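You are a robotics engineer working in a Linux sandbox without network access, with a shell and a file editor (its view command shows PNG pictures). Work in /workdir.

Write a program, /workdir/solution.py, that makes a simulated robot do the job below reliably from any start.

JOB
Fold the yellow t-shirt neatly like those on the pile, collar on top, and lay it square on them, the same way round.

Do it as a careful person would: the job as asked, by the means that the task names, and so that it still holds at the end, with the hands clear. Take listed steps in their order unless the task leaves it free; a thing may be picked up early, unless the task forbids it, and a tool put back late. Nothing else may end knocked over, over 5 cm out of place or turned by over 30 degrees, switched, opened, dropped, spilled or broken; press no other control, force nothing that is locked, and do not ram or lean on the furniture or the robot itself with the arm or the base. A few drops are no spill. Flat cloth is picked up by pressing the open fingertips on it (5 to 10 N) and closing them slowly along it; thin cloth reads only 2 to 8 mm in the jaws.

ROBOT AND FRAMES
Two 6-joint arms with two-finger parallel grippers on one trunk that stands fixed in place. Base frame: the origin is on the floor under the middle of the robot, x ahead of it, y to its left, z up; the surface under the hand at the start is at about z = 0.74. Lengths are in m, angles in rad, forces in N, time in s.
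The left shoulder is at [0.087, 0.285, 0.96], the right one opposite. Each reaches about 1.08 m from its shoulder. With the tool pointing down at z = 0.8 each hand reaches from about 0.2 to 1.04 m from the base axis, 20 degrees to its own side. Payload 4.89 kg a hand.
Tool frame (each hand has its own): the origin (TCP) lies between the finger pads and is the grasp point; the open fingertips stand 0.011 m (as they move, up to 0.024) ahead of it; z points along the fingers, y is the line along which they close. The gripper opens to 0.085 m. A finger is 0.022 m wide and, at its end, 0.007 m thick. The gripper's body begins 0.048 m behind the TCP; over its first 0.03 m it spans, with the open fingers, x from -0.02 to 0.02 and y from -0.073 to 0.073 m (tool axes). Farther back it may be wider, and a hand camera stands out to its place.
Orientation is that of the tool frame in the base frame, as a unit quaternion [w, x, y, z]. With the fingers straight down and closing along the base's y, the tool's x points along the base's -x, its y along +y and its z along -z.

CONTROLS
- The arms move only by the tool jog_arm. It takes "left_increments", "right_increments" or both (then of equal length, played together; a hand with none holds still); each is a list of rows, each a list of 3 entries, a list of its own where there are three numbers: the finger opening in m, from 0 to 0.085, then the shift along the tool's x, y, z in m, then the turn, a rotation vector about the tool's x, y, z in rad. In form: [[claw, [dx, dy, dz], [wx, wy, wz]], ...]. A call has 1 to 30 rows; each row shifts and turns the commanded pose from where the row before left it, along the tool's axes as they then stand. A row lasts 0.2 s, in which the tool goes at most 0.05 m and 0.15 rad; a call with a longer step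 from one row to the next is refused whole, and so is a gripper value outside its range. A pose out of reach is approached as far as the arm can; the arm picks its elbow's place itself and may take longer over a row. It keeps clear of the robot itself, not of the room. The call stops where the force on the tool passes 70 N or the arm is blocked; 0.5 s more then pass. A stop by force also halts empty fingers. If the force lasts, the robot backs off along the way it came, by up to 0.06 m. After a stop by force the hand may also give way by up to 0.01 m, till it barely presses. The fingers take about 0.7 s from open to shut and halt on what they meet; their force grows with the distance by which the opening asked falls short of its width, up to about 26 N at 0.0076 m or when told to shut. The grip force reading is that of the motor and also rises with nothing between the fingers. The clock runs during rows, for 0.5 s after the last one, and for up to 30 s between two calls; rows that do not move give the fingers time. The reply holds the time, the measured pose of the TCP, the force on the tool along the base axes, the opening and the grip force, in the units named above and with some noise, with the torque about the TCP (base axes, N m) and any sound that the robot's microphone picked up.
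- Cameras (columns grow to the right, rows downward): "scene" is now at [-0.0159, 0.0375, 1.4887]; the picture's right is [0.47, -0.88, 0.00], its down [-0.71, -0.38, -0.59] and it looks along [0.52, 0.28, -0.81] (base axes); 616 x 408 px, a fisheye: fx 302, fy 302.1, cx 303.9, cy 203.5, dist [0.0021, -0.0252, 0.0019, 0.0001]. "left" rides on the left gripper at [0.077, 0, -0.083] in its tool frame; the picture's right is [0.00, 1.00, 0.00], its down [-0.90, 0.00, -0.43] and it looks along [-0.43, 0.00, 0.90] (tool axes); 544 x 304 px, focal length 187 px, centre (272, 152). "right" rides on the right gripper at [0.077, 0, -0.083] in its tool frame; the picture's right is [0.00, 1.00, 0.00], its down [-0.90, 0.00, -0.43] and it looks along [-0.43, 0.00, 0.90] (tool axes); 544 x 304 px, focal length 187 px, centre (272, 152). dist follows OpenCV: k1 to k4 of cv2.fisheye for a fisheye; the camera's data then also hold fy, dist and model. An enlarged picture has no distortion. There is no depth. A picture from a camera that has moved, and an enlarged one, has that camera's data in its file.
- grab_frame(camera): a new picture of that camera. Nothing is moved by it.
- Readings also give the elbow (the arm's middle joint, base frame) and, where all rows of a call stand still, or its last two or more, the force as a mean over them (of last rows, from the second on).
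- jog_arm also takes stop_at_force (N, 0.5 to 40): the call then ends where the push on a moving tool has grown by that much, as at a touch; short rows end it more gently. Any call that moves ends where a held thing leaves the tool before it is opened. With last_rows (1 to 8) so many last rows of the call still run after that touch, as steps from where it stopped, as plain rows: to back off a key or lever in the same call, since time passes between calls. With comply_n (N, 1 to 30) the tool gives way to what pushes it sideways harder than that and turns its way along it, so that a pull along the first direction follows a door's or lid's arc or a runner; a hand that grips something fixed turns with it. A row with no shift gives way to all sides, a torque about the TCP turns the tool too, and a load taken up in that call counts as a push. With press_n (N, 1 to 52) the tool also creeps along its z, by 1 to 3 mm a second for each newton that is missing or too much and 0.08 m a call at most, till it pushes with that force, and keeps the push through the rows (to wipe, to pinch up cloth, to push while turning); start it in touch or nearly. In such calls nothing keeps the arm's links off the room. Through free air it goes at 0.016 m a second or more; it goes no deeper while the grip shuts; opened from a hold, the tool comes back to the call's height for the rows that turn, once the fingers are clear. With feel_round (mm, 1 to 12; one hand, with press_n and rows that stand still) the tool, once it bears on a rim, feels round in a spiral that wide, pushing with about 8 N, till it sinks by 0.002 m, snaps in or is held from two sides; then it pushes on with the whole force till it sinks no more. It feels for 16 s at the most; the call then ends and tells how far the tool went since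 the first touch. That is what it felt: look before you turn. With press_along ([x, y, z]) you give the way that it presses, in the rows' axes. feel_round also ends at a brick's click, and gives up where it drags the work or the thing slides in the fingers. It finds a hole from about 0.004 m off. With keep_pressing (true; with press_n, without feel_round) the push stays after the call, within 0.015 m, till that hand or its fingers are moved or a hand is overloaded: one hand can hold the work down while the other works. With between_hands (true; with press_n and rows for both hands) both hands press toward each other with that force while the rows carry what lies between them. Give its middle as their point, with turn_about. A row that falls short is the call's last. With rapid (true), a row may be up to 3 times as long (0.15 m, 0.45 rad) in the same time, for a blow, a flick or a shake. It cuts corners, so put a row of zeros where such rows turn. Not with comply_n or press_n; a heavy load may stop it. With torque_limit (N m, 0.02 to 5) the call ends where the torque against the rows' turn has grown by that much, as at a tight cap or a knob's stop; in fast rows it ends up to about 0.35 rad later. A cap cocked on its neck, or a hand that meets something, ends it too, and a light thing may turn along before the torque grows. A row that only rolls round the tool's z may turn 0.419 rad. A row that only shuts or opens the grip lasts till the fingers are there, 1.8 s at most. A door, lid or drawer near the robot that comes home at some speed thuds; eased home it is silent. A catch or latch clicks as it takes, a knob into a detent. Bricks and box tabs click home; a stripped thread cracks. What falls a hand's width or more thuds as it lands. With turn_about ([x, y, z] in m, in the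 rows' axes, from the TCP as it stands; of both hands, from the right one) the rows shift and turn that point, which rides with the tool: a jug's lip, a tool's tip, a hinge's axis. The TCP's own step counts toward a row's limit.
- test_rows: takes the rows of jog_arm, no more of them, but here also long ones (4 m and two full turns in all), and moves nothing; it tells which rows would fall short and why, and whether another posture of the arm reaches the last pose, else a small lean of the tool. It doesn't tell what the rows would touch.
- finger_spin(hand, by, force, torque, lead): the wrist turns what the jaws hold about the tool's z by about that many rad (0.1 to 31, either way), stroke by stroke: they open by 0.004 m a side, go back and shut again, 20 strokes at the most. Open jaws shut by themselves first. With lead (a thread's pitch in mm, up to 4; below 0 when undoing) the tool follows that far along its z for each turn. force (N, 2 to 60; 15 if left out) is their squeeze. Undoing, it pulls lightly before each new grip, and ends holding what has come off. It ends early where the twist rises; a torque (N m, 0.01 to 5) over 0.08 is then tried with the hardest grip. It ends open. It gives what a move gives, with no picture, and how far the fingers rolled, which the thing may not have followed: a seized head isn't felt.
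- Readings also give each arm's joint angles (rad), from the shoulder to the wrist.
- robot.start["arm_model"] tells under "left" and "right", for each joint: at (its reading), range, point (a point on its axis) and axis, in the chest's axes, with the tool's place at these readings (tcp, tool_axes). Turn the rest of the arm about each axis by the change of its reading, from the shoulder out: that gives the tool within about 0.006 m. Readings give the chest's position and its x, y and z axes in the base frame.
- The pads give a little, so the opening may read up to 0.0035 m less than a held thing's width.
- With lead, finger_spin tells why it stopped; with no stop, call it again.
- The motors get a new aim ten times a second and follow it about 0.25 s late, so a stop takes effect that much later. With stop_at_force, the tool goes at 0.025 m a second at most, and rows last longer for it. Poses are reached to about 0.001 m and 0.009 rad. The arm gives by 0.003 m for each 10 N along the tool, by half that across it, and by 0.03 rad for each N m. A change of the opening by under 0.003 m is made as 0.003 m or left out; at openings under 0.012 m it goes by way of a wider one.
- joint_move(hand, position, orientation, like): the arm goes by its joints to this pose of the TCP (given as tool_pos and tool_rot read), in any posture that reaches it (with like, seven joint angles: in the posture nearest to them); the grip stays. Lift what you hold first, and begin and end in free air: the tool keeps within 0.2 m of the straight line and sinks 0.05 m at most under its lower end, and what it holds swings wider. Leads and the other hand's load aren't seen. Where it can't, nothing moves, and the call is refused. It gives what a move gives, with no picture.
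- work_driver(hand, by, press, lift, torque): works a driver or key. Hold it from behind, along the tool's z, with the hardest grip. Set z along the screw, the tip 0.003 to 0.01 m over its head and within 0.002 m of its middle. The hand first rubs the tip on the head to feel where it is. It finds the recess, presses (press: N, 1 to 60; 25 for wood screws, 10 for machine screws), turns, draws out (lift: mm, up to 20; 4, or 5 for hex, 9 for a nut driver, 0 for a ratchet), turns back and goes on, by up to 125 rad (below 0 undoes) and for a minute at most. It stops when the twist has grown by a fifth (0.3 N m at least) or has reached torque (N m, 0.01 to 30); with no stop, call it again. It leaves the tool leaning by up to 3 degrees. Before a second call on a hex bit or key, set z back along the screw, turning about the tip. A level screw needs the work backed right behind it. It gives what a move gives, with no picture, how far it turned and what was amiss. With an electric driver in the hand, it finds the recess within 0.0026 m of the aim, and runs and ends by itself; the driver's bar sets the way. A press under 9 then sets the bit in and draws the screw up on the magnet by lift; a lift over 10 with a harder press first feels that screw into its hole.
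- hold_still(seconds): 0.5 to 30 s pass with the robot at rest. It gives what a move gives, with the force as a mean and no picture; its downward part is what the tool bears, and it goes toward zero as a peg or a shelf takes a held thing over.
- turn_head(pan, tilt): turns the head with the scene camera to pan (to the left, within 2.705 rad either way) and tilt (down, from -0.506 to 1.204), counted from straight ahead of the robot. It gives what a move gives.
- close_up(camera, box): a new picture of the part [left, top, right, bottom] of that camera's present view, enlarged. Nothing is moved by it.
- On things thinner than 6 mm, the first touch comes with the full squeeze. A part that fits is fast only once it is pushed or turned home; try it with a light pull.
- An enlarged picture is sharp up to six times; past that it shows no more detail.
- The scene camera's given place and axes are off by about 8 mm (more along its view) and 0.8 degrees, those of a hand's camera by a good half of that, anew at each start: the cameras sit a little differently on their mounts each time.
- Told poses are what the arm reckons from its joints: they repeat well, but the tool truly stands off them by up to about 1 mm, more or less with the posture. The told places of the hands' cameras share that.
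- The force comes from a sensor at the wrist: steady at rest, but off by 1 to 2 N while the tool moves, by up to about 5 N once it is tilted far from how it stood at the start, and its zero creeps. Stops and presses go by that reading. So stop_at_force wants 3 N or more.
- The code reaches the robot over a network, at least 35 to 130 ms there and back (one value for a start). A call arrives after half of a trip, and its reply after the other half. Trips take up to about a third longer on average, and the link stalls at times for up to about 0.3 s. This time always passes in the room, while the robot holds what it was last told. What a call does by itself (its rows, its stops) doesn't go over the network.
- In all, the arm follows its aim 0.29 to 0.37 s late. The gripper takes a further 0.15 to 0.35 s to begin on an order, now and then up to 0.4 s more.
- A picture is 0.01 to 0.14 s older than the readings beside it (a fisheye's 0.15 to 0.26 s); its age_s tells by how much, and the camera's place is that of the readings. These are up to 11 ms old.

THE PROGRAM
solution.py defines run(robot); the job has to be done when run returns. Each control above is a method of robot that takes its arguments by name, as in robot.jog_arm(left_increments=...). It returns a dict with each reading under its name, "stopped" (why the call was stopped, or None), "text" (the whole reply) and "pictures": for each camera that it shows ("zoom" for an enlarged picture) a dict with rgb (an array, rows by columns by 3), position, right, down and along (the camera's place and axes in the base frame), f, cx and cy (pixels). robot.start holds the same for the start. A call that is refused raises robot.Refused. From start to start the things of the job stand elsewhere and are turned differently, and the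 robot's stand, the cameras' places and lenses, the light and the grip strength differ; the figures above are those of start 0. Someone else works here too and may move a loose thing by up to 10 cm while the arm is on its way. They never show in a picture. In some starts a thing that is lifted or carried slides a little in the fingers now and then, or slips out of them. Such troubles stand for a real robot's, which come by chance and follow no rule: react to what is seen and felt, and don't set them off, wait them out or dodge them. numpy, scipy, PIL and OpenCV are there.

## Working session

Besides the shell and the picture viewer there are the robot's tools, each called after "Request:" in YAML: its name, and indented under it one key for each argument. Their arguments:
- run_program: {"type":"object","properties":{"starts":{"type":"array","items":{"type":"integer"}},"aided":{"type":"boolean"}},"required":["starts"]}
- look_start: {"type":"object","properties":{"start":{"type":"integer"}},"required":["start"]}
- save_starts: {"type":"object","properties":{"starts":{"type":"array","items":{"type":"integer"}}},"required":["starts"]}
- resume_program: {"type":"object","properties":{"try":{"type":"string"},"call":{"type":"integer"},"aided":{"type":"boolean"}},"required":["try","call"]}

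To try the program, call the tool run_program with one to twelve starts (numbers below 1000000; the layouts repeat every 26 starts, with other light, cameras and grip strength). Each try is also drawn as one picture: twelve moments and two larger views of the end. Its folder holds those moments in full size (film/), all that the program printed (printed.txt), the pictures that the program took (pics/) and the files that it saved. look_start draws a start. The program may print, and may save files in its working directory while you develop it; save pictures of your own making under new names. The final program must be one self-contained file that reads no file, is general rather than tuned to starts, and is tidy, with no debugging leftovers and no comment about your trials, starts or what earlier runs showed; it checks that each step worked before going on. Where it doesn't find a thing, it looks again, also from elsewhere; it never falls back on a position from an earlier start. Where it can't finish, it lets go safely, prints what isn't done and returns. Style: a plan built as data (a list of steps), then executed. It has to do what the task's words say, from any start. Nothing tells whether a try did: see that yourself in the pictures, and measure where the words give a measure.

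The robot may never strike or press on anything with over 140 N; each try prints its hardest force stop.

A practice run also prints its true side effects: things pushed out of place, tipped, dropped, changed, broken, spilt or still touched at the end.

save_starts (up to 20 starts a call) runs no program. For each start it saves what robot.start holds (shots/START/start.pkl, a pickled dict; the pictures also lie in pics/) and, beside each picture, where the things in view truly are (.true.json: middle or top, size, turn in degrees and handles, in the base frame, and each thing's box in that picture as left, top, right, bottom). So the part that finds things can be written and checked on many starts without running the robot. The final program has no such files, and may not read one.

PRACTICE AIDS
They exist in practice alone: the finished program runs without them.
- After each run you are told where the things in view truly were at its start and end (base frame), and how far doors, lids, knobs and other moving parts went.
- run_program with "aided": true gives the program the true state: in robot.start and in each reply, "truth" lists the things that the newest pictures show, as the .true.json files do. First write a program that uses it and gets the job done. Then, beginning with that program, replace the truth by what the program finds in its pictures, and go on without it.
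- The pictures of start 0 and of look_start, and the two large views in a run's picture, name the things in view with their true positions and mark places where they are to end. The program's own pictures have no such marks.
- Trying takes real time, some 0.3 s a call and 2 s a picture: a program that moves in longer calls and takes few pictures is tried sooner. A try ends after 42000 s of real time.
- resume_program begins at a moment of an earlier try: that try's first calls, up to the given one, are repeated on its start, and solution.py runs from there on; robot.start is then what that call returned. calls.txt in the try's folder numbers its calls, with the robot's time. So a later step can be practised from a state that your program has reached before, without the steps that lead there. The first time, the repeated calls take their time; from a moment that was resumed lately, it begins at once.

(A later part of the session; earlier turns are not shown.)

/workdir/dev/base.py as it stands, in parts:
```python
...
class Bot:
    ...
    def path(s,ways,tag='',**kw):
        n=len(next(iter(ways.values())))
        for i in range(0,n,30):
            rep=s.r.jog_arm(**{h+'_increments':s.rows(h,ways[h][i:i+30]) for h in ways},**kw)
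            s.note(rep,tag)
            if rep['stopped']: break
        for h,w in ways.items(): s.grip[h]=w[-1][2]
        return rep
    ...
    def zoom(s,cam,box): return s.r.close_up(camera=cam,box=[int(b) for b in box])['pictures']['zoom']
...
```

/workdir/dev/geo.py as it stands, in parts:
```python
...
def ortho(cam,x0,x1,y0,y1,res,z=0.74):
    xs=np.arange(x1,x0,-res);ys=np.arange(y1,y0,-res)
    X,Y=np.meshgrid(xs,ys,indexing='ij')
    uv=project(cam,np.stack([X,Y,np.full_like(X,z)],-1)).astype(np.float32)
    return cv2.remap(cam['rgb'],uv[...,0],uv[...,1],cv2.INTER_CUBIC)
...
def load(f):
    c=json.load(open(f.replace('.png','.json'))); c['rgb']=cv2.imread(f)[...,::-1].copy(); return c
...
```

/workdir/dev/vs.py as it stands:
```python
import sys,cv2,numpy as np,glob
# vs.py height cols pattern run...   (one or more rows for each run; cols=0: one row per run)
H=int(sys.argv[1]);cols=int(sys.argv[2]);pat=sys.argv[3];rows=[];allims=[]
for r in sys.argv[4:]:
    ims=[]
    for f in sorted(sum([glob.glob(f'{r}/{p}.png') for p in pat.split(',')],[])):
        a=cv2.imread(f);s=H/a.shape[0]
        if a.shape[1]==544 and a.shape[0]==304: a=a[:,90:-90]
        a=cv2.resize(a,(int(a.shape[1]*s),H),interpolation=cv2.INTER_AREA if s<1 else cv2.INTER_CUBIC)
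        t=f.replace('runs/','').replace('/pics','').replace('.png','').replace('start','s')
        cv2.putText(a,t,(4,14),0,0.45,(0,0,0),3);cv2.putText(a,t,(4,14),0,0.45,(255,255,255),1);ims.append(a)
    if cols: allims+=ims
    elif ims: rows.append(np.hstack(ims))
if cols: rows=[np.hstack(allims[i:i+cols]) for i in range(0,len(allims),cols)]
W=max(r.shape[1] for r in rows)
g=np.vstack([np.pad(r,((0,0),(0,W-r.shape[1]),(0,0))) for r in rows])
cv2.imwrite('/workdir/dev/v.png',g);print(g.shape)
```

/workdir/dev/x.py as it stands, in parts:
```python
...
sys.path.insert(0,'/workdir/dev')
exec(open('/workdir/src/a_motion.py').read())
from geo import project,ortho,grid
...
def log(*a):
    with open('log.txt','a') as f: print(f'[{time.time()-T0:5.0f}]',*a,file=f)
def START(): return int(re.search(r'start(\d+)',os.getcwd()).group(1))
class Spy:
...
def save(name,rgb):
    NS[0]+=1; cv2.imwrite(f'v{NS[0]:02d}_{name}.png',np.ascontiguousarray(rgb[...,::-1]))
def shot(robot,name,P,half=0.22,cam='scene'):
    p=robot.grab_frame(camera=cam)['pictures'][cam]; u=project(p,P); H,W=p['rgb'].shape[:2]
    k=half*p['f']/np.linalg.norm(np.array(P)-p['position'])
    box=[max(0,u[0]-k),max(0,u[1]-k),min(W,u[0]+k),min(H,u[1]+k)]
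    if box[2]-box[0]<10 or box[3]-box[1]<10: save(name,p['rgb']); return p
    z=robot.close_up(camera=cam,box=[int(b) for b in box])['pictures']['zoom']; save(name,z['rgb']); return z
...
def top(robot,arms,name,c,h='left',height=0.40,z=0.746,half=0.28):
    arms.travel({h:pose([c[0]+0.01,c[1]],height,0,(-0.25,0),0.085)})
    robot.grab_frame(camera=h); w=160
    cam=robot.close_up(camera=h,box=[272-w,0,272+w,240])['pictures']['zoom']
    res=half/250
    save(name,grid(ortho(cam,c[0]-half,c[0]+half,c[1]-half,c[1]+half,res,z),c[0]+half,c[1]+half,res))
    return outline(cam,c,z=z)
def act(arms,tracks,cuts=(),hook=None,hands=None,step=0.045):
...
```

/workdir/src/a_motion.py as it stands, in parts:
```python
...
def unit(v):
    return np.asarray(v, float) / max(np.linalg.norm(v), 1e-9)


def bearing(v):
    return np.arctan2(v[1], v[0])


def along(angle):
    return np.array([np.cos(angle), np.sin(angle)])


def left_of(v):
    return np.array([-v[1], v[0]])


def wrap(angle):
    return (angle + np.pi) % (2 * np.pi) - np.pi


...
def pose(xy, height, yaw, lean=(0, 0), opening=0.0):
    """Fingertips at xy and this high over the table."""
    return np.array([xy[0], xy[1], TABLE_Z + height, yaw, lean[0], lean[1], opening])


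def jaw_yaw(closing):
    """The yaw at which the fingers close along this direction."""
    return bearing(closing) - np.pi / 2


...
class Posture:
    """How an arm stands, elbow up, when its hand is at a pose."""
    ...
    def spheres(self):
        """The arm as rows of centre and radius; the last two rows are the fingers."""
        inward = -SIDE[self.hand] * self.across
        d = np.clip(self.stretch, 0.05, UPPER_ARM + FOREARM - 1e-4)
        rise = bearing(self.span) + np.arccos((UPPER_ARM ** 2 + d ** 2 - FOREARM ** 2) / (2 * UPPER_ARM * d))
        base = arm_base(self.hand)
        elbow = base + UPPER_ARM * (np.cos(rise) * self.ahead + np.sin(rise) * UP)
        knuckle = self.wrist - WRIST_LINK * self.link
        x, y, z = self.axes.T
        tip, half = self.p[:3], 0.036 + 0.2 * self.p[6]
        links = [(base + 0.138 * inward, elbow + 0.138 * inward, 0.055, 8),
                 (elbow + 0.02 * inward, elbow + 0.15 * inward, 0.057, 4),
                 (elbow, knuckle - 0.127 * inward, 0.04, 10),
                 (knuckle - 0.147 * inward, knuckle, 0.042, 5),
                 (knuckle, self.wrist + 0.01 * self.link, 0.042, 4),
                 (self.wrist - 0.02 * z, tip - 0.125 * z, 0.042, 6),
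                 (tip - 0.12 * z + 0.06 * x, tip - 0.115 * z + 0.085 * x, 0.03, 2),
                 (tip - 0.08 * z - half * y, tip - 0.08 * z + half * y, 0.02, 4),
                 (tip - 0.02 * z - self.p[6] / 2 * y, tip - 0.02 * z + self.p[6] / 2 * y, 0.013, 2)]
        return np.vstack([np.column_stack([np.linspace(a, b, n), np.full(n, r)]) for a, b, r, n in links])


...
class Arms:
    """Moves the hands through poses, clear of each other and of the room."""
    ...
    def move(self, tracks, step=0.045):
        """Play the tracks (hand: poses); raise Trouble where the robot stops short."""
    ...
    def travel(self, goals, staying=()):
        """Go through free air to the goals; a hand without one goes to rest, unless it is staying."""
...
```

```bash
cd /workdir; ls -t runs | head -3; d=runs/$(ls -t runs | head -1); grep -v "^ *\[ *[-0-9]*\.[0-9]* " $d/log.txt | cut -c1-220; python dev/vs.py 400 5 'v*' $d
```

```text
009_start29
008_start55
008_start81
[  621] t=62.0 l:[ 0.616 -0.02   1.163] F[-0.3, 0.0, 0.1] w0.0848 r:[ 0.359 -0.309  1.025] F[1.2, 0.2, -0.7] w0.0204 
[  622]   truth {'top_z': 0.772, 'own_corners': [[0.385, -0.156, 0.744], [0.403, 0.003, 0.768], [0.747, -0.022, 0.745], [0.722, -0.157, 0.765]], 'neck': [0.804, -0.006, 0.742], 'lies_open': 0.69}
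[  623] assign {'right': array([ 0.412, -0.146,  0.84 ,  0.008,  0.   ,  0.   ,  0.03 ]), 'left': array([ 0.717, -0.188,  0.84 ,  0.008,  0.   ,  0.   ,  0.03 ])} fault 0.0
[  628] t=64.7 l:[ 0.716 -0.188  0.864] F[0.5, 0.2, 0.3] w0.0304 r:[ 0.413 -0.146  0.863] F[0.5, 0.6, -0.1] w0.0304 
[  723] t=70.2 l:[0.715 0.019 0.884] F[-0.3, 0.9, 0.6] w0.02 r:[ 0.41  -0.028  0.884] F[0.0, 0.0, 0.0] w0.0204 
[  728] t=72.4 l:[ 0.617 -0.02   1.164] F[-0.5, 0.1, 0.5] w0.0852 r:[ 0.36  -0.31   1.022] F[0.8, 0.5, -0.5] w0.0204 
[  728]   truth {'top_z': 0.789, 'own_corners': [[0.379, -0.038, 0.759], [0.397, -0.008, 0.764], [0.746, -0.028, 0.745], [0.709, 0.008, 0.757]], 'neck': [0.803, -0.012, 0.742], 'lies_open': 0.47}
[  729] L 0.4297384193190593 -0.008730501720049032 -0.08355445586304797 0.08642185561575683
[  729] assign {'left': array([ 0.784,  0.061,  0.84 , -1.563,  0.   ,  0.   ,  0.04 ]), 'right': array([ 0.786, -0.075,  0.84 ,  1.578,  0.   ,  0.   ,  0.04 ])} fault 0.0
[  738] t=76.2 l:[0.784 0.061 0.863] F[0.0, 0.3, 0.3] w0.04 r:[ 0.786 -0.075  0.863] F[-0.4, -0.4, -0.3] w0.0404 
[  814] t=80.2 l:[0.555 0.059 0.939] F[0.4, 0.1, -0.1] w0.0048 r:[ 0.556 -0.077  0.94 ] F[-0.1, 0.6, 0.1] w0.0032 
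[  817]   truth {'top_z': 0.933, 'own_corners': [[0.392, -0.04, 0.758], [0.41, -0.009, 0.763], [0.56, -0.027, 0.887], [0.506, -0.073, 0.794]], 'neck': [0.573, -0.015, 0.915], 'lies_open': 0.25}
[  908] t=84.7 l:[0.36  0.057 0.895] F[-0.1, 0.3, -0.3] w0.0244 r:[ 0.359 -0.078  0.894] F[0.1, 0.3, -0.9] w0.0252 
[  914] t=87.9 l:[ 0.535 -0.021  1.163] F[-0.8, -0.5, 0.3] w0.0852 r:[ 0.36  -0.31   1.025] F[0.3, 0.0, -1.5] w0.0252 
[  915]   truth {'top_z': 0.781, 'own_corners': [[0.389, -0.04, 0.755], [0.404, -0.012, 0.757], [0.422, -0.031, 0.767], [0.499, -0.087, 0.76]], 'neck': [0.368, -0.022, 0.742], 'lies_open': 0.26}
[  916] K [0.573 0.074] [0.552 0.056]
[  916] [[ 0.59   0.088  0.86  -0.883 -0.692 -0.575  0.045]
[  916] assign {'right': array([ 0.59 ,  0.088,  0.86 ,  2.259, -0.432, -0.326,  0.045])} fault 0.0
[  925] t=92.7 l:[0.36  0.31  1.025] F[0.5, 0.3, 0.1] w0.0852 r:[0.6   0.097 0.88 ] F[2.4, -0.6, -0.7] w0.0452 
[  936] t=94.5 l:[0.361 0.31  1.026] F[0.3, -0.2, 0.4] w0.0852 r:[0.565 0.068 0.779] F[2.9, -1.0, -2.0] w0.0452 
[  939]   truth {'top_z': 0.781, 'own_corners': [[0.389, -0.04, 0.755], [0.404, -0.012, 0.757], [0.422, -0.031, 0.767], [0.499, -0.087, 0.76]], 'neck': [0.368, -0.022, 0.742], 'lies_open': 0.26}
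[  968] t=96.0 l:[0.361 0.31  1.026] F[0.1, -0.3, 0.3] w0.0852 r:[0.565 0.067 0.779] F[2.7, -1.6, -1.2] w0.006 
[  970]   truth {'top_z': 0.782, 'own_corners': [[0.389, -0.04, 0.755], [0.405, -0.011, 0.758], [0.422, -0.03, 0.768], [0.499, -0.087, 0.76]], 'neck': [0.369, -0.02, 0.742], 'lies_open': 0.25}
[ 1111] t=102.8 l:[0.361 0.31  1.026] F[-0.5, 0.4, 0.2] w0.0852 r:[ 0.789 -0.396  0.78 ] F[-0.4, 1.6, 0.4] w0.0056 
[ 1137] t=104.0 l:[0.361 0.31  1.026] F[-0.5, 0.1, -0.1] w0.0852 r:[ 0.755 -0.473  0.78 ] F[-1.0, 2.0, 0.8] w0.0056 
[ 1166]   truth {'top_z': 0.782, 'own_corners': [[0.813, -0.269, 0.755], [0.821, -0.304, 0.757], [0.796, -0.302, 0.767], [0.7, -0.311, 0.76]], 'neck': [0.842, -0.274, 0.742], 'lies_open': 0.25}
[ 1169]   truth {'top_z': 0.782, 'own_corners': [[0.813, -0.269, 0.755], [0.821, -0.304, 0.757], [0.796, -0.302, 0.767], [0.7, -0.311, 0.76]], 'neck': [0.842, -0.274, 0.742], 'lies_open': 0.25}
[ 1218] t=107.7 l:[0.361 0.31  1.026] F[-0.2, -0.1, 0.0] w0.0852 r:[ 0.655 -0.616  0.835] F[-1.7, 1.2, 0.6] w0.0056 
[ 1220]   truth {'top_z': 0.832, 'own_corners': [[0.752, -0.454, 0.754], [0.752, -0.49, 0.757], [0.728, -0.482, 0.767], [0.633, -0.469, 0.76]], 'neck': [0.779, -0.465, 0.742], 'lies_open': 0.23}
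[ 1223]   truth {'top_z': 0.832, 'own_corners': [[0.752, -0.454, 0.754], [0.752, -0.49, 0.757], [0.728, -0.482, 0.767], [0.633, -0.469, 0.761]], 'neck': [0.779, -0.465, 0.742], 'lies_open': 0.23}
[ 1266] t=109.6 l:[0.361 0.31  1.026] F[0.1, 0.4, 0.4] w0.0852 r:[ 0.558 -0.697  0.835] F[-1.2, 1.5, 1.4] w0.0056 
[ 1267]   truth {'top_z': 0.831, 'own_corners': [[0.703, -0.553, 0.755], [0.692, -0.587, 0.757], [0.676, -0.57, 0.779], [0.586, -0.535, 0.763]], 'neck': [0.721, -0.574, 0.742], 'lies_open': 0.23}
[ 1270]   truth {'top_z': 0.831, 'own_corners': [[0.703, -0.553, 0.755], [0.692, -0.587, 0.757], [0.676, -0.57, 0.779], [0.586, -0.535, 0.763]], 'neck': [0.721, -0.574, 0.742], 'lies_open': 0.23}
[ 1308] t=111.2 l:[0.36  0.31  1.026] F[-0.2, 0.3, 0.2] w0.0852 r:[ 0.444 -0.752  0.812] F[-1.5, 1.5, 1.8] w0.0056 
[ 1311]   truth {'top_z': 0.823, 'own_corners': [[0.63, -0.628, 0.796], [0.616, -0.664, 0.795], [0.59, -0.649, 0.805], [0.513, -0.588, 0.801]], 'neck': [0.645, -0.661, 0.787], 'lies_open': 0.26}
[ 1314]   truth {'top_z': 0.823, 'own_corners': [[0.631, -0.628, 0.796], [0.616, -0.664, 0.795], [0.59, -0.649, 0.805], [0.513, -0.588, 0.801]], 'neck': [0.645, -0.661, 0.787], 'lies_open': 0.26}
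[ 1342] t=114.1 l:[0.361 0.31  1.026] F[0.0, -0.2, 0.1] w0.0852 r:[ 0.424 -0.768  0.924] F[0.0, -0.1, -0.3] w0.0296 
[ 1346] t=116.4 l:[0.36  0.31  1.026] F[0.0, 0.1, 0.7] w0.0852 r:[ 0.561 -0.664  1.163] F[0.5, -0.6, -1.2] w0.0852 
[ 1347]   truth {'top_z': 0.823, 'own_corners': [[0.631, -0.628, 0.796], [0.616, -0.664, 0.795], [0.59, -0.649, 0.805], [0.513, -0.588, 0.801]], 'neck': [0.645, -0.661, 0.787], 'lies_open': 0.25}
(1200, 2234, 3)
```

View /workdir/dev/v.png

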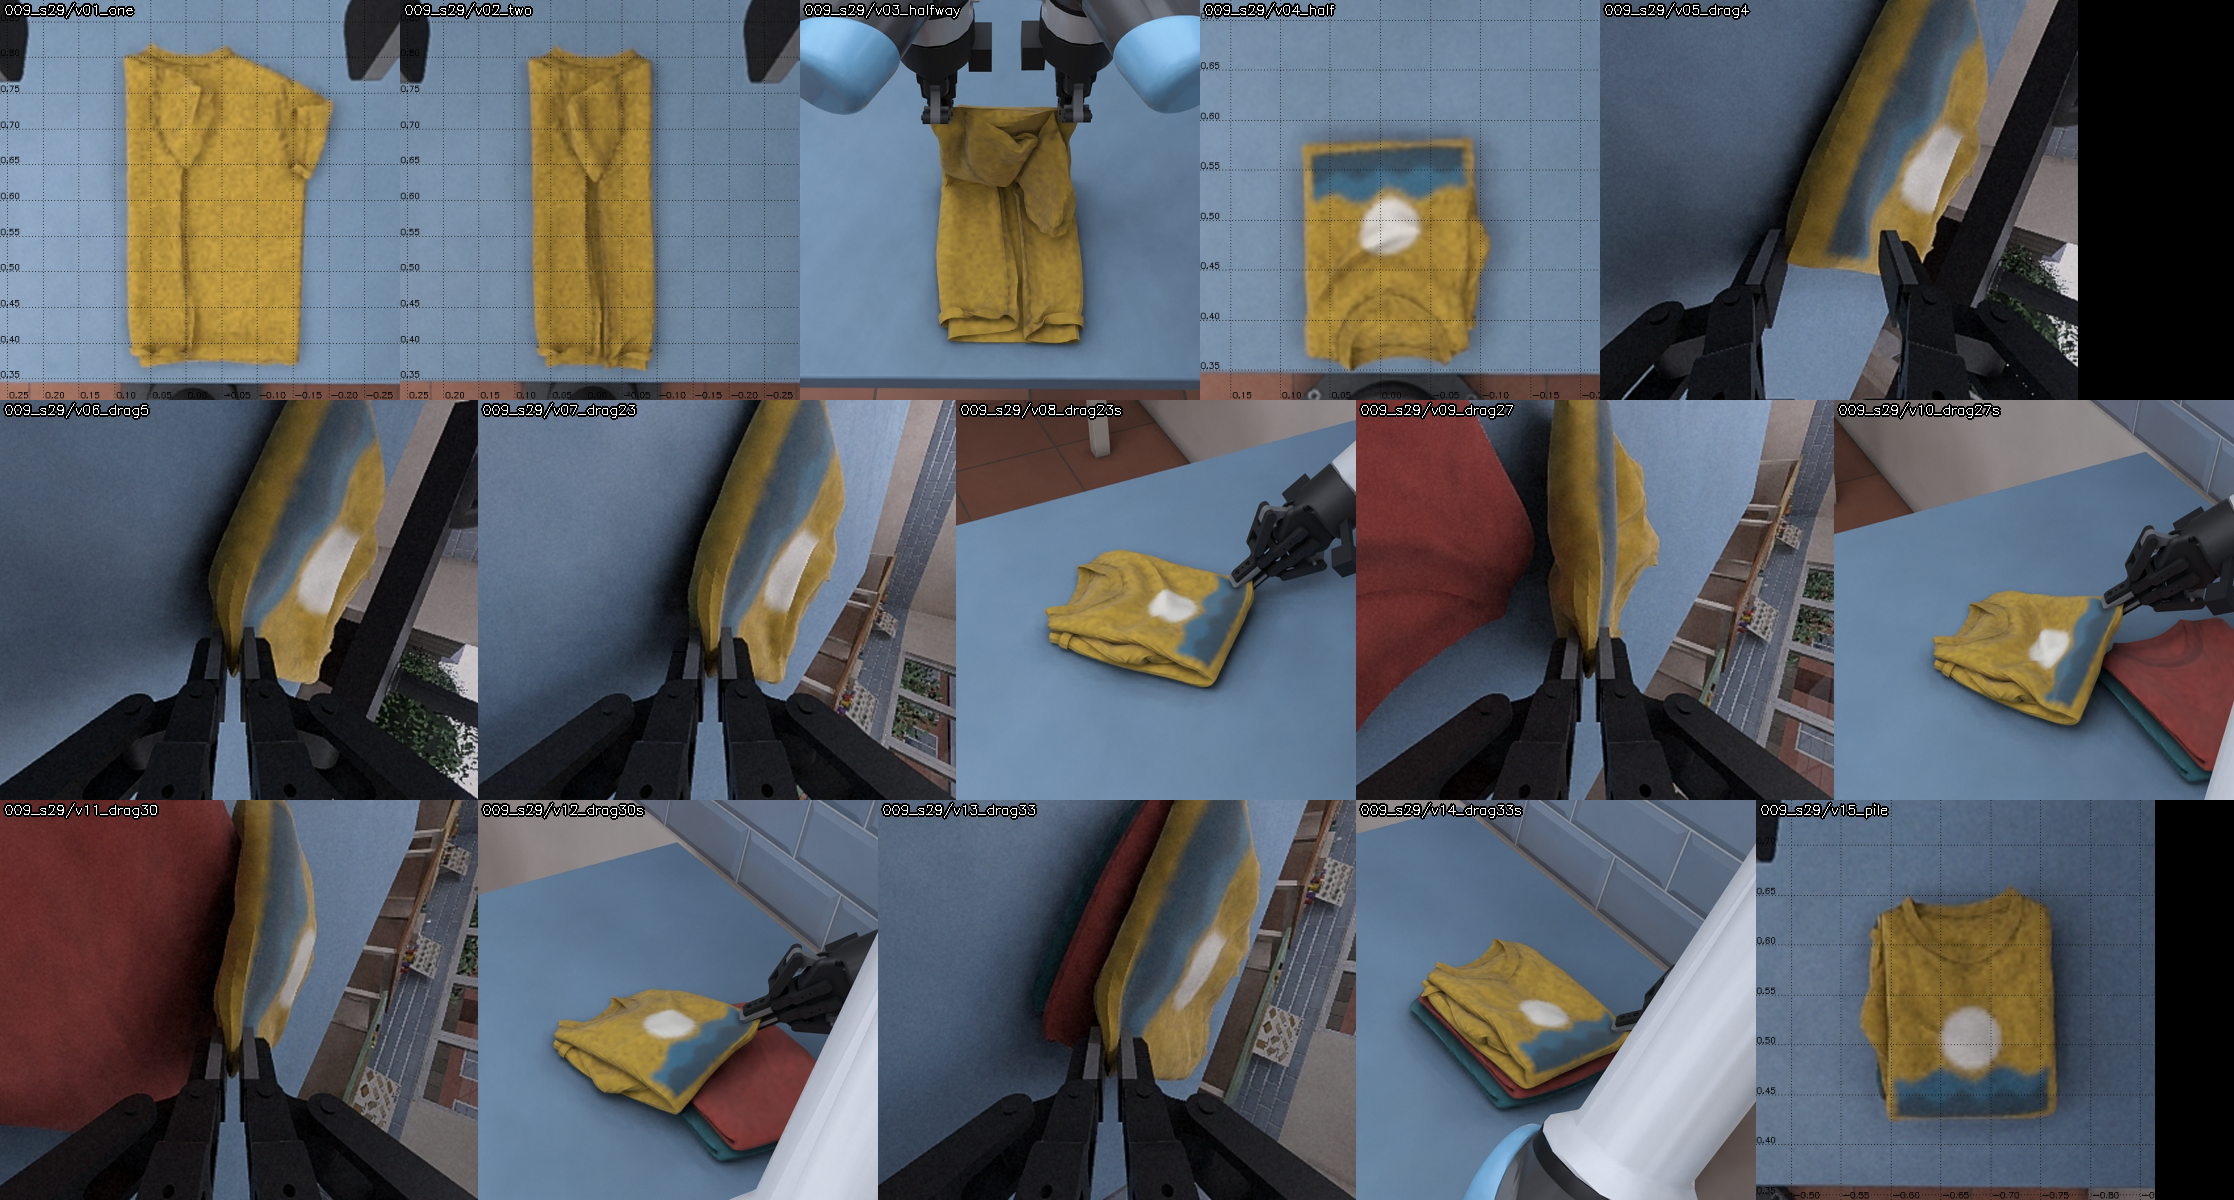

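```bash
cd /workdir && head -12 runs/009_start29/calls.txt; sed -n 26,40p runs/009_start29/calls.txt; grep -c "left the tool" runs/00[4-8]*/log.txt | grep -v ":0"; grep -h "left the tool" runs/00[4-8]*/log.txt | cut -c1-200
```

```text
1 1.2 s turn_head
2 4.3 s jog_arm
3 5.8 s jog_arm
4 8.2 s jog_arm
5 14.7 s jog_arm
6 14.8 s grab_frame
7 14.8 s close_up
8 17.3 s jog_arm
9 19.6 s jog_arm
10 25.9 s jog_arm
11 29.1 s jog_arm
12 29.1 s grab_frame
26 59.6 s grab_frame
27 59.7 s close_up
28 62.0 s jog_arm
29 62.1 s grab_frame
30 62.1 s close_up
31 64.7 s jog_arm
32 70.2 s jog_arm
33 72.4 s jog_arm
34 72.5 s grab_frame
35 72.5 s close_up
36 76.2 s jog_arm
37 80.2 s jog_arm
38 80.3 s grab_frame
39 80.3 s close_up
40 84.7 s jog_arm
runs/007_start107/log.txt:1
runs/007_start29/log.txt:1
[  695] t=34.8 lift2 l:[0.511 0.193 1.06 ] F[0.3, 0.0, -0.9] w0.0007 r:[ 0.508 -0.234  1.056] F[0.3, 0.1, -0.7] w0.0077 stopped in row 11 (left hand): the held thing left the tool; the commanded pose 
[  580] t=29.4 lift2 l:[0.732 0.195 1.059] F[0.0, -0.1, 0.3] w0.0004 r:[ 0.73  -0.236  1.053] F[0.5, 0.2, -1.0] w0.0048 stopped in row 11 (left hand): the held thing left the tool; the commanded pose 
```

```bash
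cd /workdir && cat > solution.py <<'E'
exec(open('/workdir/dev/x.py').read())
def run(robot):
    robot=Spy(robot); arms=Arms(robot)
    c=np.array([0.6,-0.02])
    O=top(robot,arms,'two',c,z=0.75)
    k=(O[:,0]>0.42)&(O[:,0]<0.77); a=(np.polyfit(*O[k&(O[:,1]>0.03)].T,1)+np.polyfit(*O[k&(O[:,1]<-0.03)].T,1))/2
    u=unit([1,a[0]]); v=left_of(u); o=np.array([0.38,np.polyval(a,0.38)])
    U,W=(O-o)@u,(O-o)@v; L=U.max(); u0=np.median(U[(abs(W)<0.06)&(U<0.1)]); log('L',L,u0,W.min(),W.max())
    tr=[]
    for s in(1,-1):
        l=s*0.058; ua=u0+0.018; ue=L-0.02-0.018
        P=lambda a:o+a*u+l*v; y=jaw_yaw(u); r=(ue-ua)/2; b=-s*0.15*v
        tr.append([pose(P(ua),0.1,y,b,0.042),pose(P(ua),0.02,y,b,0.042),pose(P(ua),0.003,y,b,0.042),pose(P(ua),0.003,y,b),
          pose(P(ua+0.02),0.05,y,b),pose(P(ua+0.75*r),0.85*r,y,b),pose(P(ua+1.15*r),0.9*r,y,b),pose(P(ue-0.04),0.085,y,b-0.1*u),pose(P(ue),0.03,y,b-0.2*u),
          pose(P(ue),0.03,y,b-0.2*u,0.025),pose(P(ue+0.03),0.042,y,b-0.2*u,0.025),pose(P(ue+0.03),0.13,y,b,0.025)])
    act(arms,tr,[7],lambda j,opt:shot(robot,'halfway',[0.65,0,0.8]))
    O=top(robot,arms,'half',[0.68,-0.02],z=0.755,half=0.2)
    shot(robot,'half',[0.68,0,0.76],0.17)
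    U,W=(O-o)@u,(O-o)@v
    mid=(np.median(W[(W>0.05)&(U<U.min()+0.1)&(U>U.min()+0.02)])+np.median(W[(W<-0.05)&(U<U.min()+0.1)&(U>U.min()+0.02)]))/2
    K=o+u*np.median(U[(U<U.min()+0.03)&(abs(W)<0.04)])+v*mid
    g=K+0.026*u; log('K',K,g,U.max()-U.min())
    pc=np.array([0.545,-0.665]); pu=along(np.radians(1)); ge=pc-(0.11-0.026)*pu
    a=0.9; op=0.05; h=0.001+(op/2+0.007)*np.sin(a)-0.002*np.cos(a); y=jaw_yaw(u); y2=y+wrap(bearing(pu)-bearing(u))-np.pi
    t=[pose(g-0.05*u,0.12,y,a*u,op),pose(g-0.05*u,h,y,a*u,op),pose(g-0.025*u,h,y,a*u,op),pose(g,h,y,a*u,op),pose(g,h,y,a*u),
       pose(g+0.02*u,0.10,y,0.7*u),pose(g+0.08*u,0.19,y,0.3*u),pose(g+0.14*u,0.25,y),
       pose([0.74,-0.35],0.28,(y+y2)/2),pose(pc+0.17*pu,0.27,y2),
       pose(pc+0.11*pu,0.245,y2,0.1*pu),pose(pc+0.03*pu,0.18,y2,0.45*pu),
       pose(ge+0.04*pu,0.11,y2,0.8*pu),pose(ge,0.062,y2,a*pu),
       pose(ge,0.064,y2,a*pu,0.035),pose(ge-0.045*pu,0.064,y2,a*pu,0.035),pose(ge-0.045*pu,0.17,y2,0.5*pu,0.035)]
    cuts=[5,8,10,12,14]
    def hook(j,opt):
        p=arms.at['right']
        if j==10: robot.turn_head(pan=-0.55,tilt=0.8)
        save(f'drag{j}',robot.grab_frame(camera='right')['pictures']['right']['rgb'])
        if j>5: shot(robot,f'drag{j}s',p[:3]+[0.03,0,-0.07])
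    act(arms,[t],cuts,hook,('right',))
    top(robot,arms,'pile',pc,'right',z=0.80,half=0.2)
    shot(robot,'end',[*pc,0.79],0.17)
E
```

```text
(no output)
```

Request:
resume_program:
  try: "009_start29"
  call: 35
  aided: true

```text
start 29: the program ran to its end; ended at 115 s after 38 calls; force stops 0; side effects: none; picture: runs/010_start29/film.png
truly, at the start (base frame, m): yellow t-shirt middle [0.593, 0.069, 0.774], its own corners (two of the hem, then the upper outer ends) [[0.576, 0.036, 0.741], [0.576, 0.096, 0.741], [0.546, 0.158, 0.741], [0.644, 0.026, 0.741]], the middle of its top edge [0.589, 0.1, 0.803], 17% lying open
truly, at the end (base frame, m): yellow t-shirt middle [0.548, -0.66, 0.799], its own corners (two of the hem, then the upper outer ends) [[0.657, -0.627, 0.783], [0.627, -0.678, 0.797], [0.603, -0.649, 0.82], [0.565, -0.691, 0.802]], the middle of its top edge [0.646, -0.665, 0.784], 25% lying open; folded red t-shirt middle [0.545, -0.665, 0.771], turned -89.0 degrees; folded teal t-shirt middle [0.555, -0.661, 0.75], turned -91.0 degrees
```

```bash
cd /workdir; d=runs/$(ls -t runs | head -1); grep -v "truth" $d/log.txt | cut -c1-180; tail -1 $d/log.txt; python dev/vs.py 400 5 'v*' $d
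```

```text
[  120] L 0.430790975288218 -0.00803626170477516 -0.08330444843033957 0.08458125366015479
[  120] assign {'left': array([ 0.389,  0.046,  0.84 , -1.556,  0.002, -0.15 ,  0.042]), 'right': array([ 0.391, -0.07 ,  0.84 ,  1.586, -0.002,  0.15 ,  0.042])} fault 0.0
[  127] t=76.1 l:[0.389 0.051 0.864] F[0.2, 0.9, 1.2] w0.0424 r:[ 0.391 -0.075  0.863] F[-0.1, -0.2, 0.4] w0.0424 
[  207] t=80.3 l:[0.61  0.051 0.936] F[-0.2, 0.5, 1.2] w0.0044 r:[ 0.611 -0.072  0.937] F[-0.3, 0.7, 0.7] w0.0048 
[  282] t=83.9 l:[0.801 0.055 0.894] F[0.0, 0.4, 1.4] w0.0252 r:[ 0.803 -0.069  0.893] F[0.1, 0.9, 0.0] w0.0248 
[  289] t=87.3 l:[ 0.692 -0.018  1.163] F[-0.3, 0.3, 0.8] w0.0852 r:[ 0.36  -0.31   1.023] F[0.1, 0.3, -0.3] w0.0248 
[  295] K [ 0.59  -0.007] [ 0.616 -0.006] 0.2187887180895059
[  295] assign {'right': array([ 0.566, -0.007,  0.86 ,  1.586,  0.9  ,  0.013,  0.05 ])} fault 0.0
[  304] t=91.3 l:[0.361 0.311 1.023] F[-0.3, 0.1, 0.4] w0.0852 r:[ 0.545 -0.007  0.873] F[-1.8, -0.4, 1.0] w0.0496 
[  358] t=95.0 l:[0.361 0.311 1.023] F[0.0, -0.4, 0.2] w0.0852 r:[ 0.598 -0.007  0.779] F[-2.2, -0.2, 0.7] w0.0068 
[  413] t=97.5 l:[0.361 0.311 1.023] F[0.5, 0.2, 0.6] w0.0852 r:[ 0.754 -0.004  1.015] F[0.7, 0.2, -1.0] w0.0068 
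[  520] t=103.6 l:[0.362 0.311 1.023] F[0.2, 0.5, 0.5] w0.0852 r:[ 0.715 -0.662  1.032] F[0.4, 0.2, -1.2] w0.0064 
[  582] t=107.0 l:[0.361 0.311 1.023] F[0.5, 0.1, 0.6] w0.0852 r:[ 0.565 -0.664  0.941] F[-0.9, 0.3, -0.3] w0.0064 
[  620] t=108.8 l:[0.361 0.311 1.023] F[0.4, -0.3, 1.0] w0.0852 r:[ 0.442 -0.667  0.818] F[-1.3, 0.1, 1.0] w0.006 
[  644] t=110.9 l:[0.361 0.311 1.023] F[0.2, 0.2, -0.1] w0.0852 r:[ 0.404 -0.667  0.931] F[-0.5, -0.4, 0.3] w0.0352 
[  649] t=114.4 l:[0.361 0.311 1.023] F[0.2, 0.4, -0.5] w0.0852 r:[ 0.56  -0.664  1.163] F[0.7, 0.1, -0.5] w0.0852 
[  652]   truth {'top_z': 0.825, 'own_corners': [[0.657, -0.627, 0.783], [0.627, -0.678, 0.797], [0.603, -0.649, 0.82], [0.565, -0.691, 0.802]], 'neck': [0.646, -0.665, 0.784], 'lies_open': 0.25}
(1200, 2234, 3)
```

View /workdir/dev/v.png

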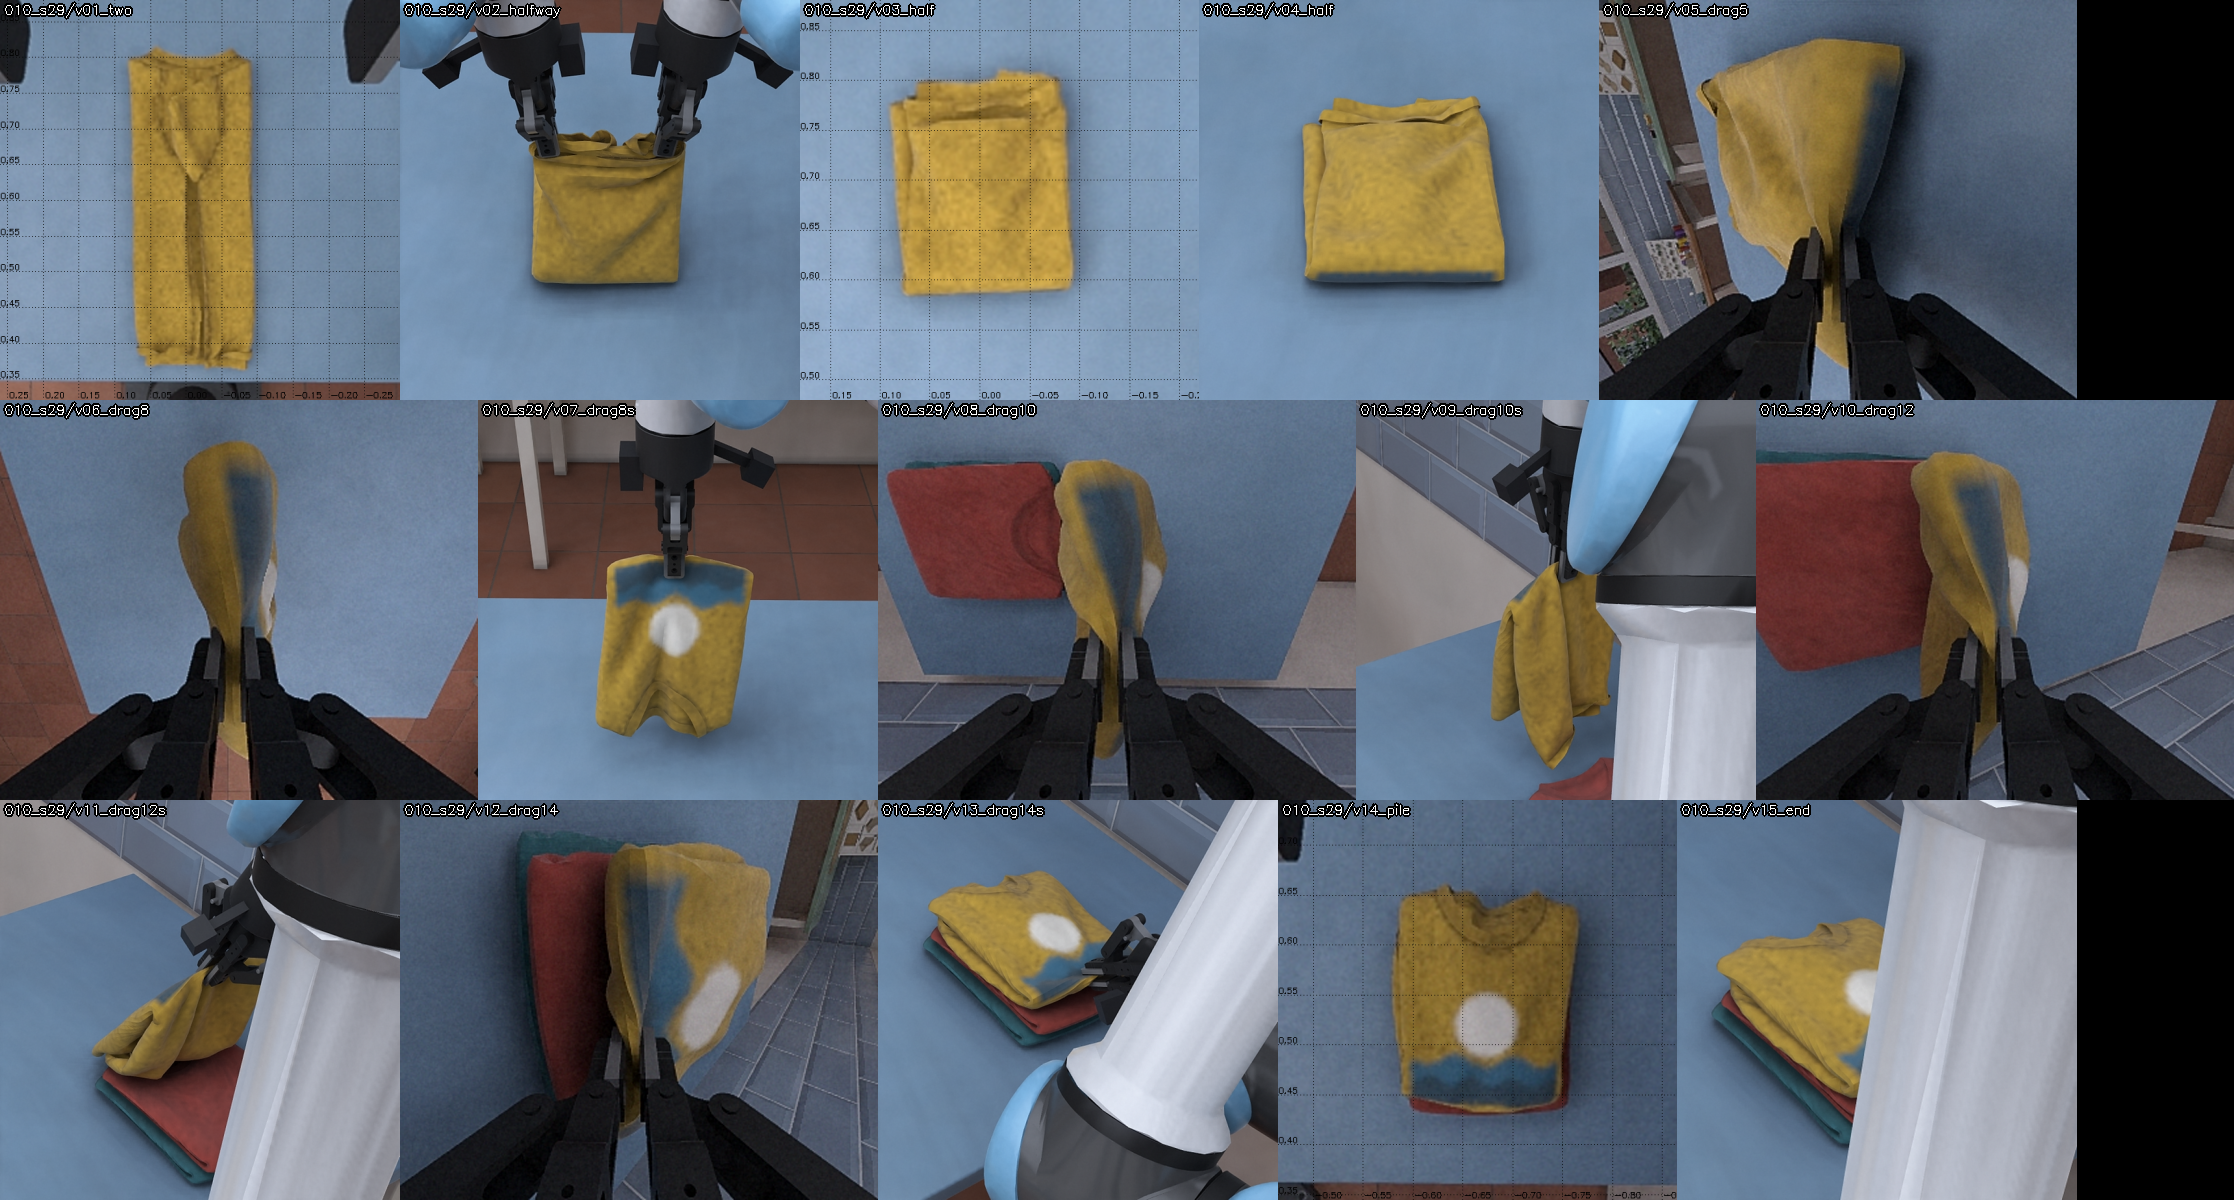

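```bash
cd /workdir; python - <<'E'
import sys,re,glob,ast; sys.path.insert(0,'dev')
from geo import *
ims=[]
for s in (29,211,133,185,237,3,159,55,81,107):
    d=f'runs/008_start{s}'; c=load(sorted(glob.glob(d+'/pics/*zoom.png'))[0])
    l=[x for x in open(d+'/log.txt') if 'pic scene' in x][0]; t=ast.literal_eval(l[l.index('{'):])
    res=0.0008; im=np.ascontiguousarray(ortho(c,0.46,0.76,-0.2,0.32,res,0.755))
    for i,p in enumerate(t['own_corners']):
        cv2.putText(im,str(i),(int((0.32-p[1])/res)-4,int((0.76-p[0])/res)+4),0,0.5,(255,0,0),2)
    cv2.putText(im,f"{s} h0z{t['own_corners'][0][2]} s3z{t['own_corners'][3][2]}",(5,20),0,0.6,(255,255,255),2); ims.append(im)
ims+=[ims[0]*0]*2
cv2.imwrite('dev/v.png',np.vstack([np.hstack(ims[i:i+3]) for i in range(0,12,3)])[...,::-1])
E
```

```text
(no output)
```

View /workdir/dev/v.png

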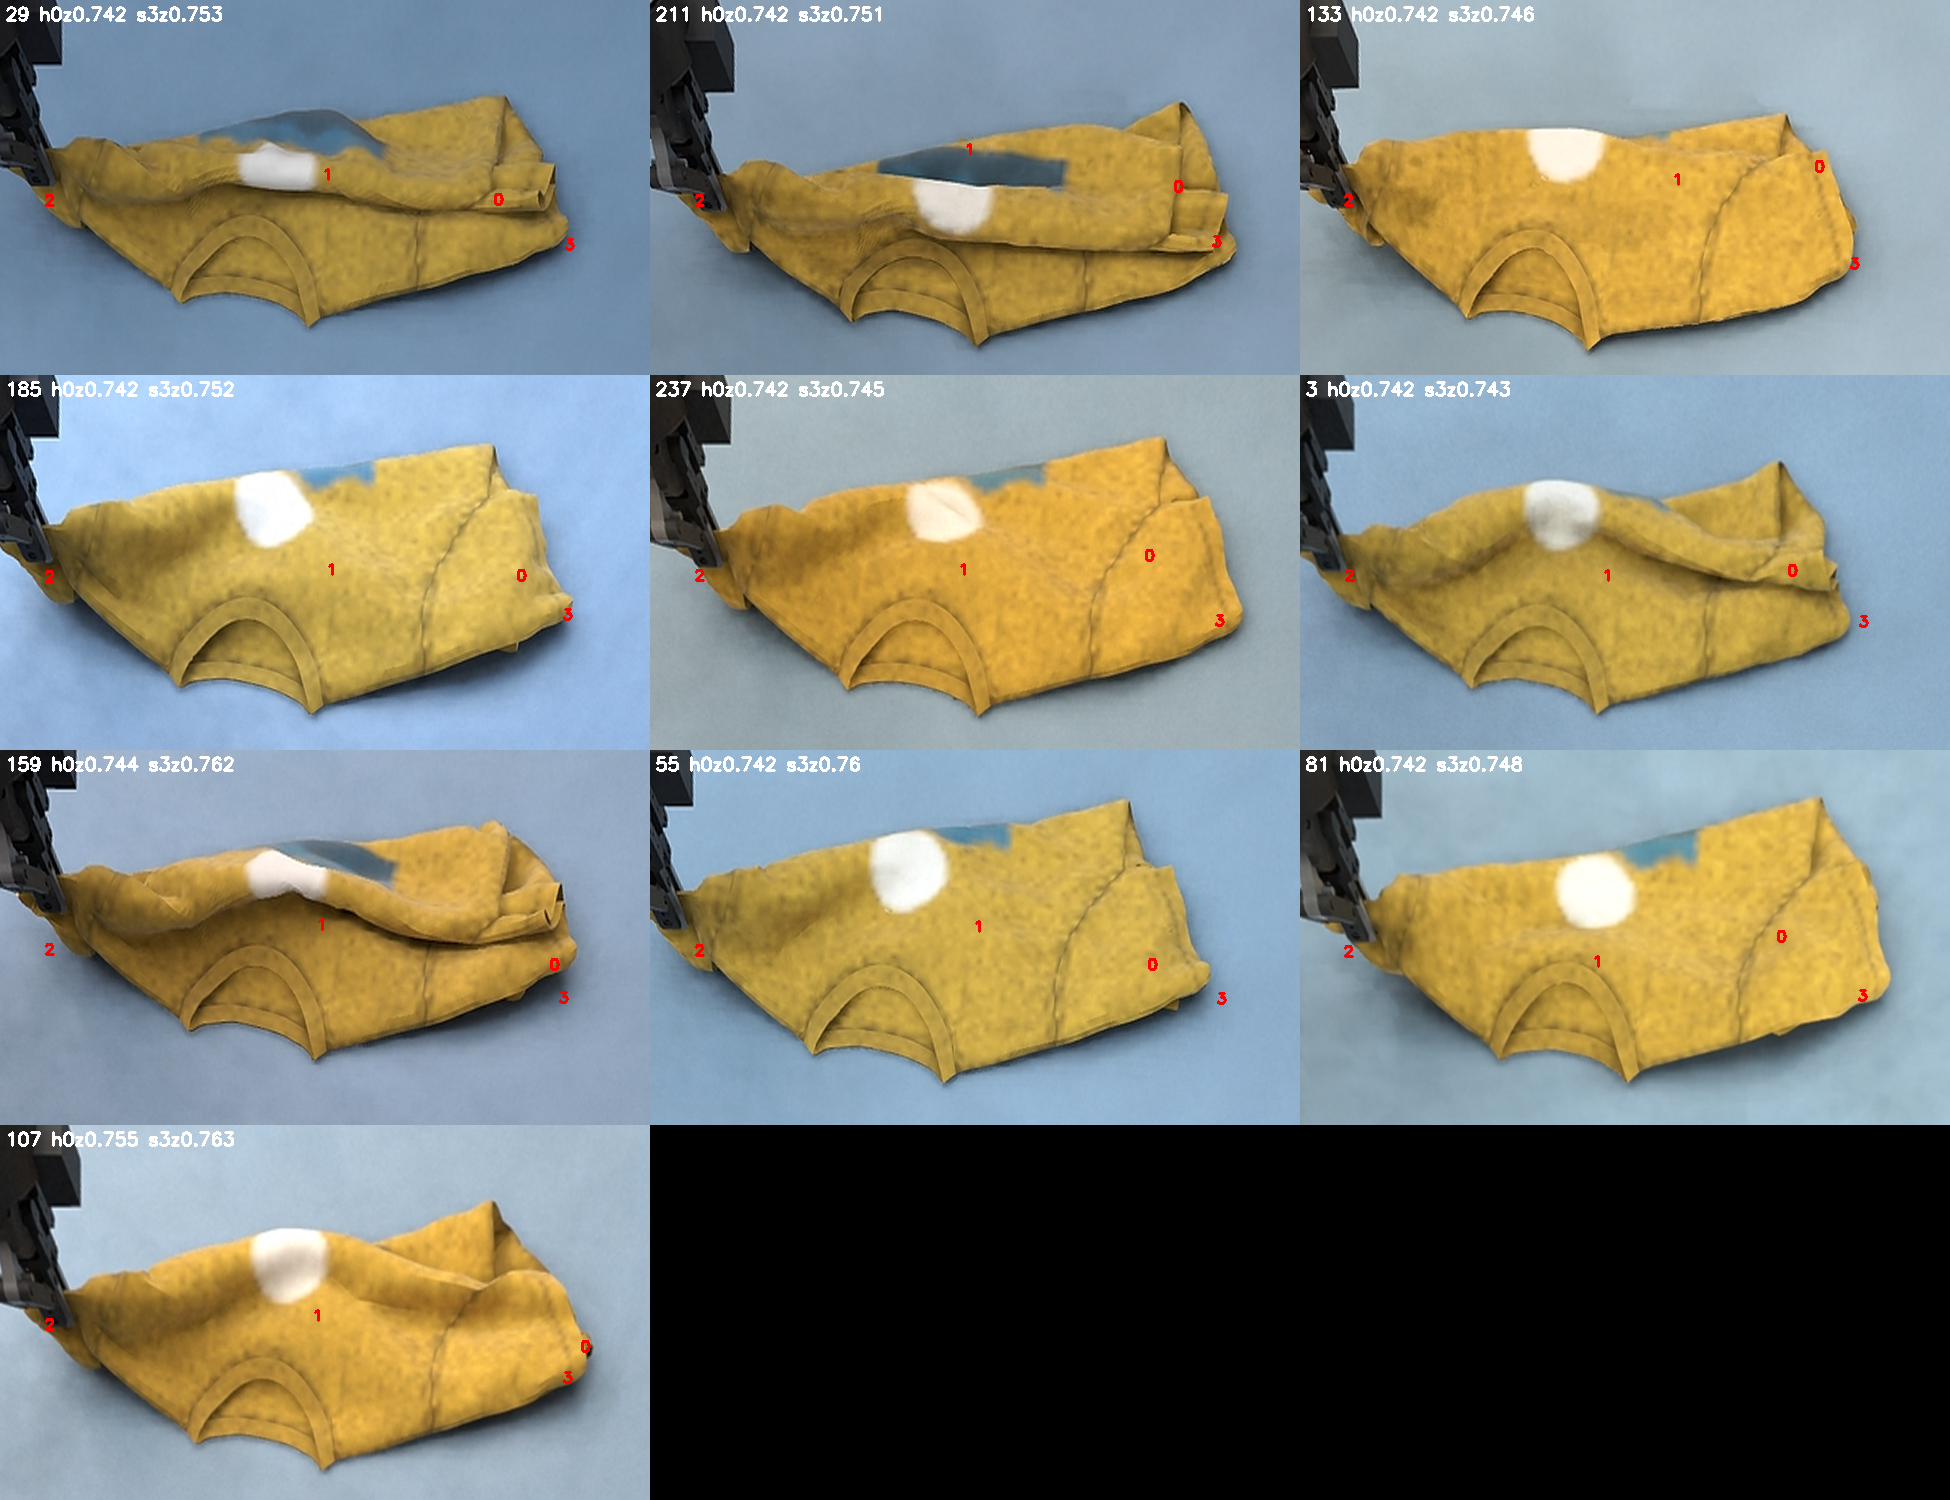

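```bash
cd /workdir && python - <<'E'
s=open('src/a_motion.py').read()
s=s.replace("""                 (tip - 0.08 * z - half""","""                 (tip - 0.14 * z - 0.04 * x, tip - 0.12 * z - 0.04 * x, 0.02, 2),
                 (tip - 0.08 * z - half""")
open('src/a_motion.py','w').write(s)
E
cat > solution.py <<'E'
exec(open('/workdir/dev/x.py').read())
ST=[0,1,2,4,5,7,8,12,14,16,19,21]
def run(robot):
    k=ST.index(START()%26)
    robot=Spy(robot); arms=Arms(robot)
    arms.travel({})
    for pan in(0.65,-0.65,0):
        robot.turn_head(pan=pan,tilt=0.85); robot.grab_frame(camera='scene')
    t=robot.tee; c=np.array(t['centre'][:2]); L=np.array(t['own_corners'][2][:2])
    pc=np.array([v for n,v in robot.truth.items() if 'red' in n][0]['centre'][:2]); log(robot.truth)
    h='left' if pc[1]<0 else 'right'
    top(robot,arms,'heap',c,'left' if c[1]>0 else 'right',height=0.36,half=0.18)
    u=unit(L-c); d=unit(c-pc); d=along(np.round(bearing(d)/(np.pi/4))*np.pi/4)
    across=k%2==0; shake=(k//2)%2; y0=[0,np.pi/2,np.pi][k//4]
    log('across',across,'shake',shake,'y0',y0)
    if across: g=L-0.005*u; y=jaw_yaw(left_of(u)); op=0.04
    else: g=L-0.014*u; y=jaw_yaw(u); op=0.035
    opt=act(arms,[[pose(g,0.14,y,opening=op),pose(g,0.02,y,opening=op),pose(g,0.001,y,opening=op),pose(g,0.001,y),pose(g-0.05*u,0.25,y)]],hands=(h,))
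    yg=opt[h][-1][3]; base=yg+wrap(bearing(d)-bearing(u))
    m=c if c[0]<0.66 or abs(d[0])>0.3 else np.array([0.64 if pc[1]>0 else c[0]-0.06,c[1]])
    P=lambda s:m+(s-0.38)*d
    for i in range(2):
        yy=base+y0+i*np.pi; hd=Posture(h,pose(P(0.3),0.2,0)).heading; yy=hd+np.clip(wrap(yy-hd),-2.3,2.3)
        log('lay',i,'yaw off',round(wrap(yy-base),2))
        arms.move({h:[pose(P(0.2),0.48,(arms.at[h][3]+yy)/2),pose(P(0),0.56,yy)]})
        if shake:
            arms.move({h:[pose(P(0),z,yy) for z in(0.52,0.56,0.52,0.56)]},0.048)
        shot(robot,'hang',[*P(0),1.02],0.33)
        arms.move({h:[pose(P(0.10),0.47,yy),pose(P(0.36),0.22,yy),pose(P(0.58),0.05,yy)]})
        z=shot(robot,'lay',[*P(0.32),0.75],0.33); q=P(0.32); res=0.0014
        im=np.ascontiguousarray(ortho(z,q[0]-0.3,q[0]+0.3,q[1]-0.3,q[1]+0.3,res,0.75))
        for j,p in enumerate(robot.tee['own_corners']):
            cv2.putText(im,str(j),(int((q[1]+0.3-p[1])/res)-4,int((q[0]+0.3-p[0])/res)+4),0,0.5,(255,0,0),2)
        cv2.putText(im,f"a{int(across)} s{shake} y{wrap(yy-base):.1f}",(5,40),0,0.7,(255,255,255),2)
        save('ortho',im)
E
```

```text
(no output)
```

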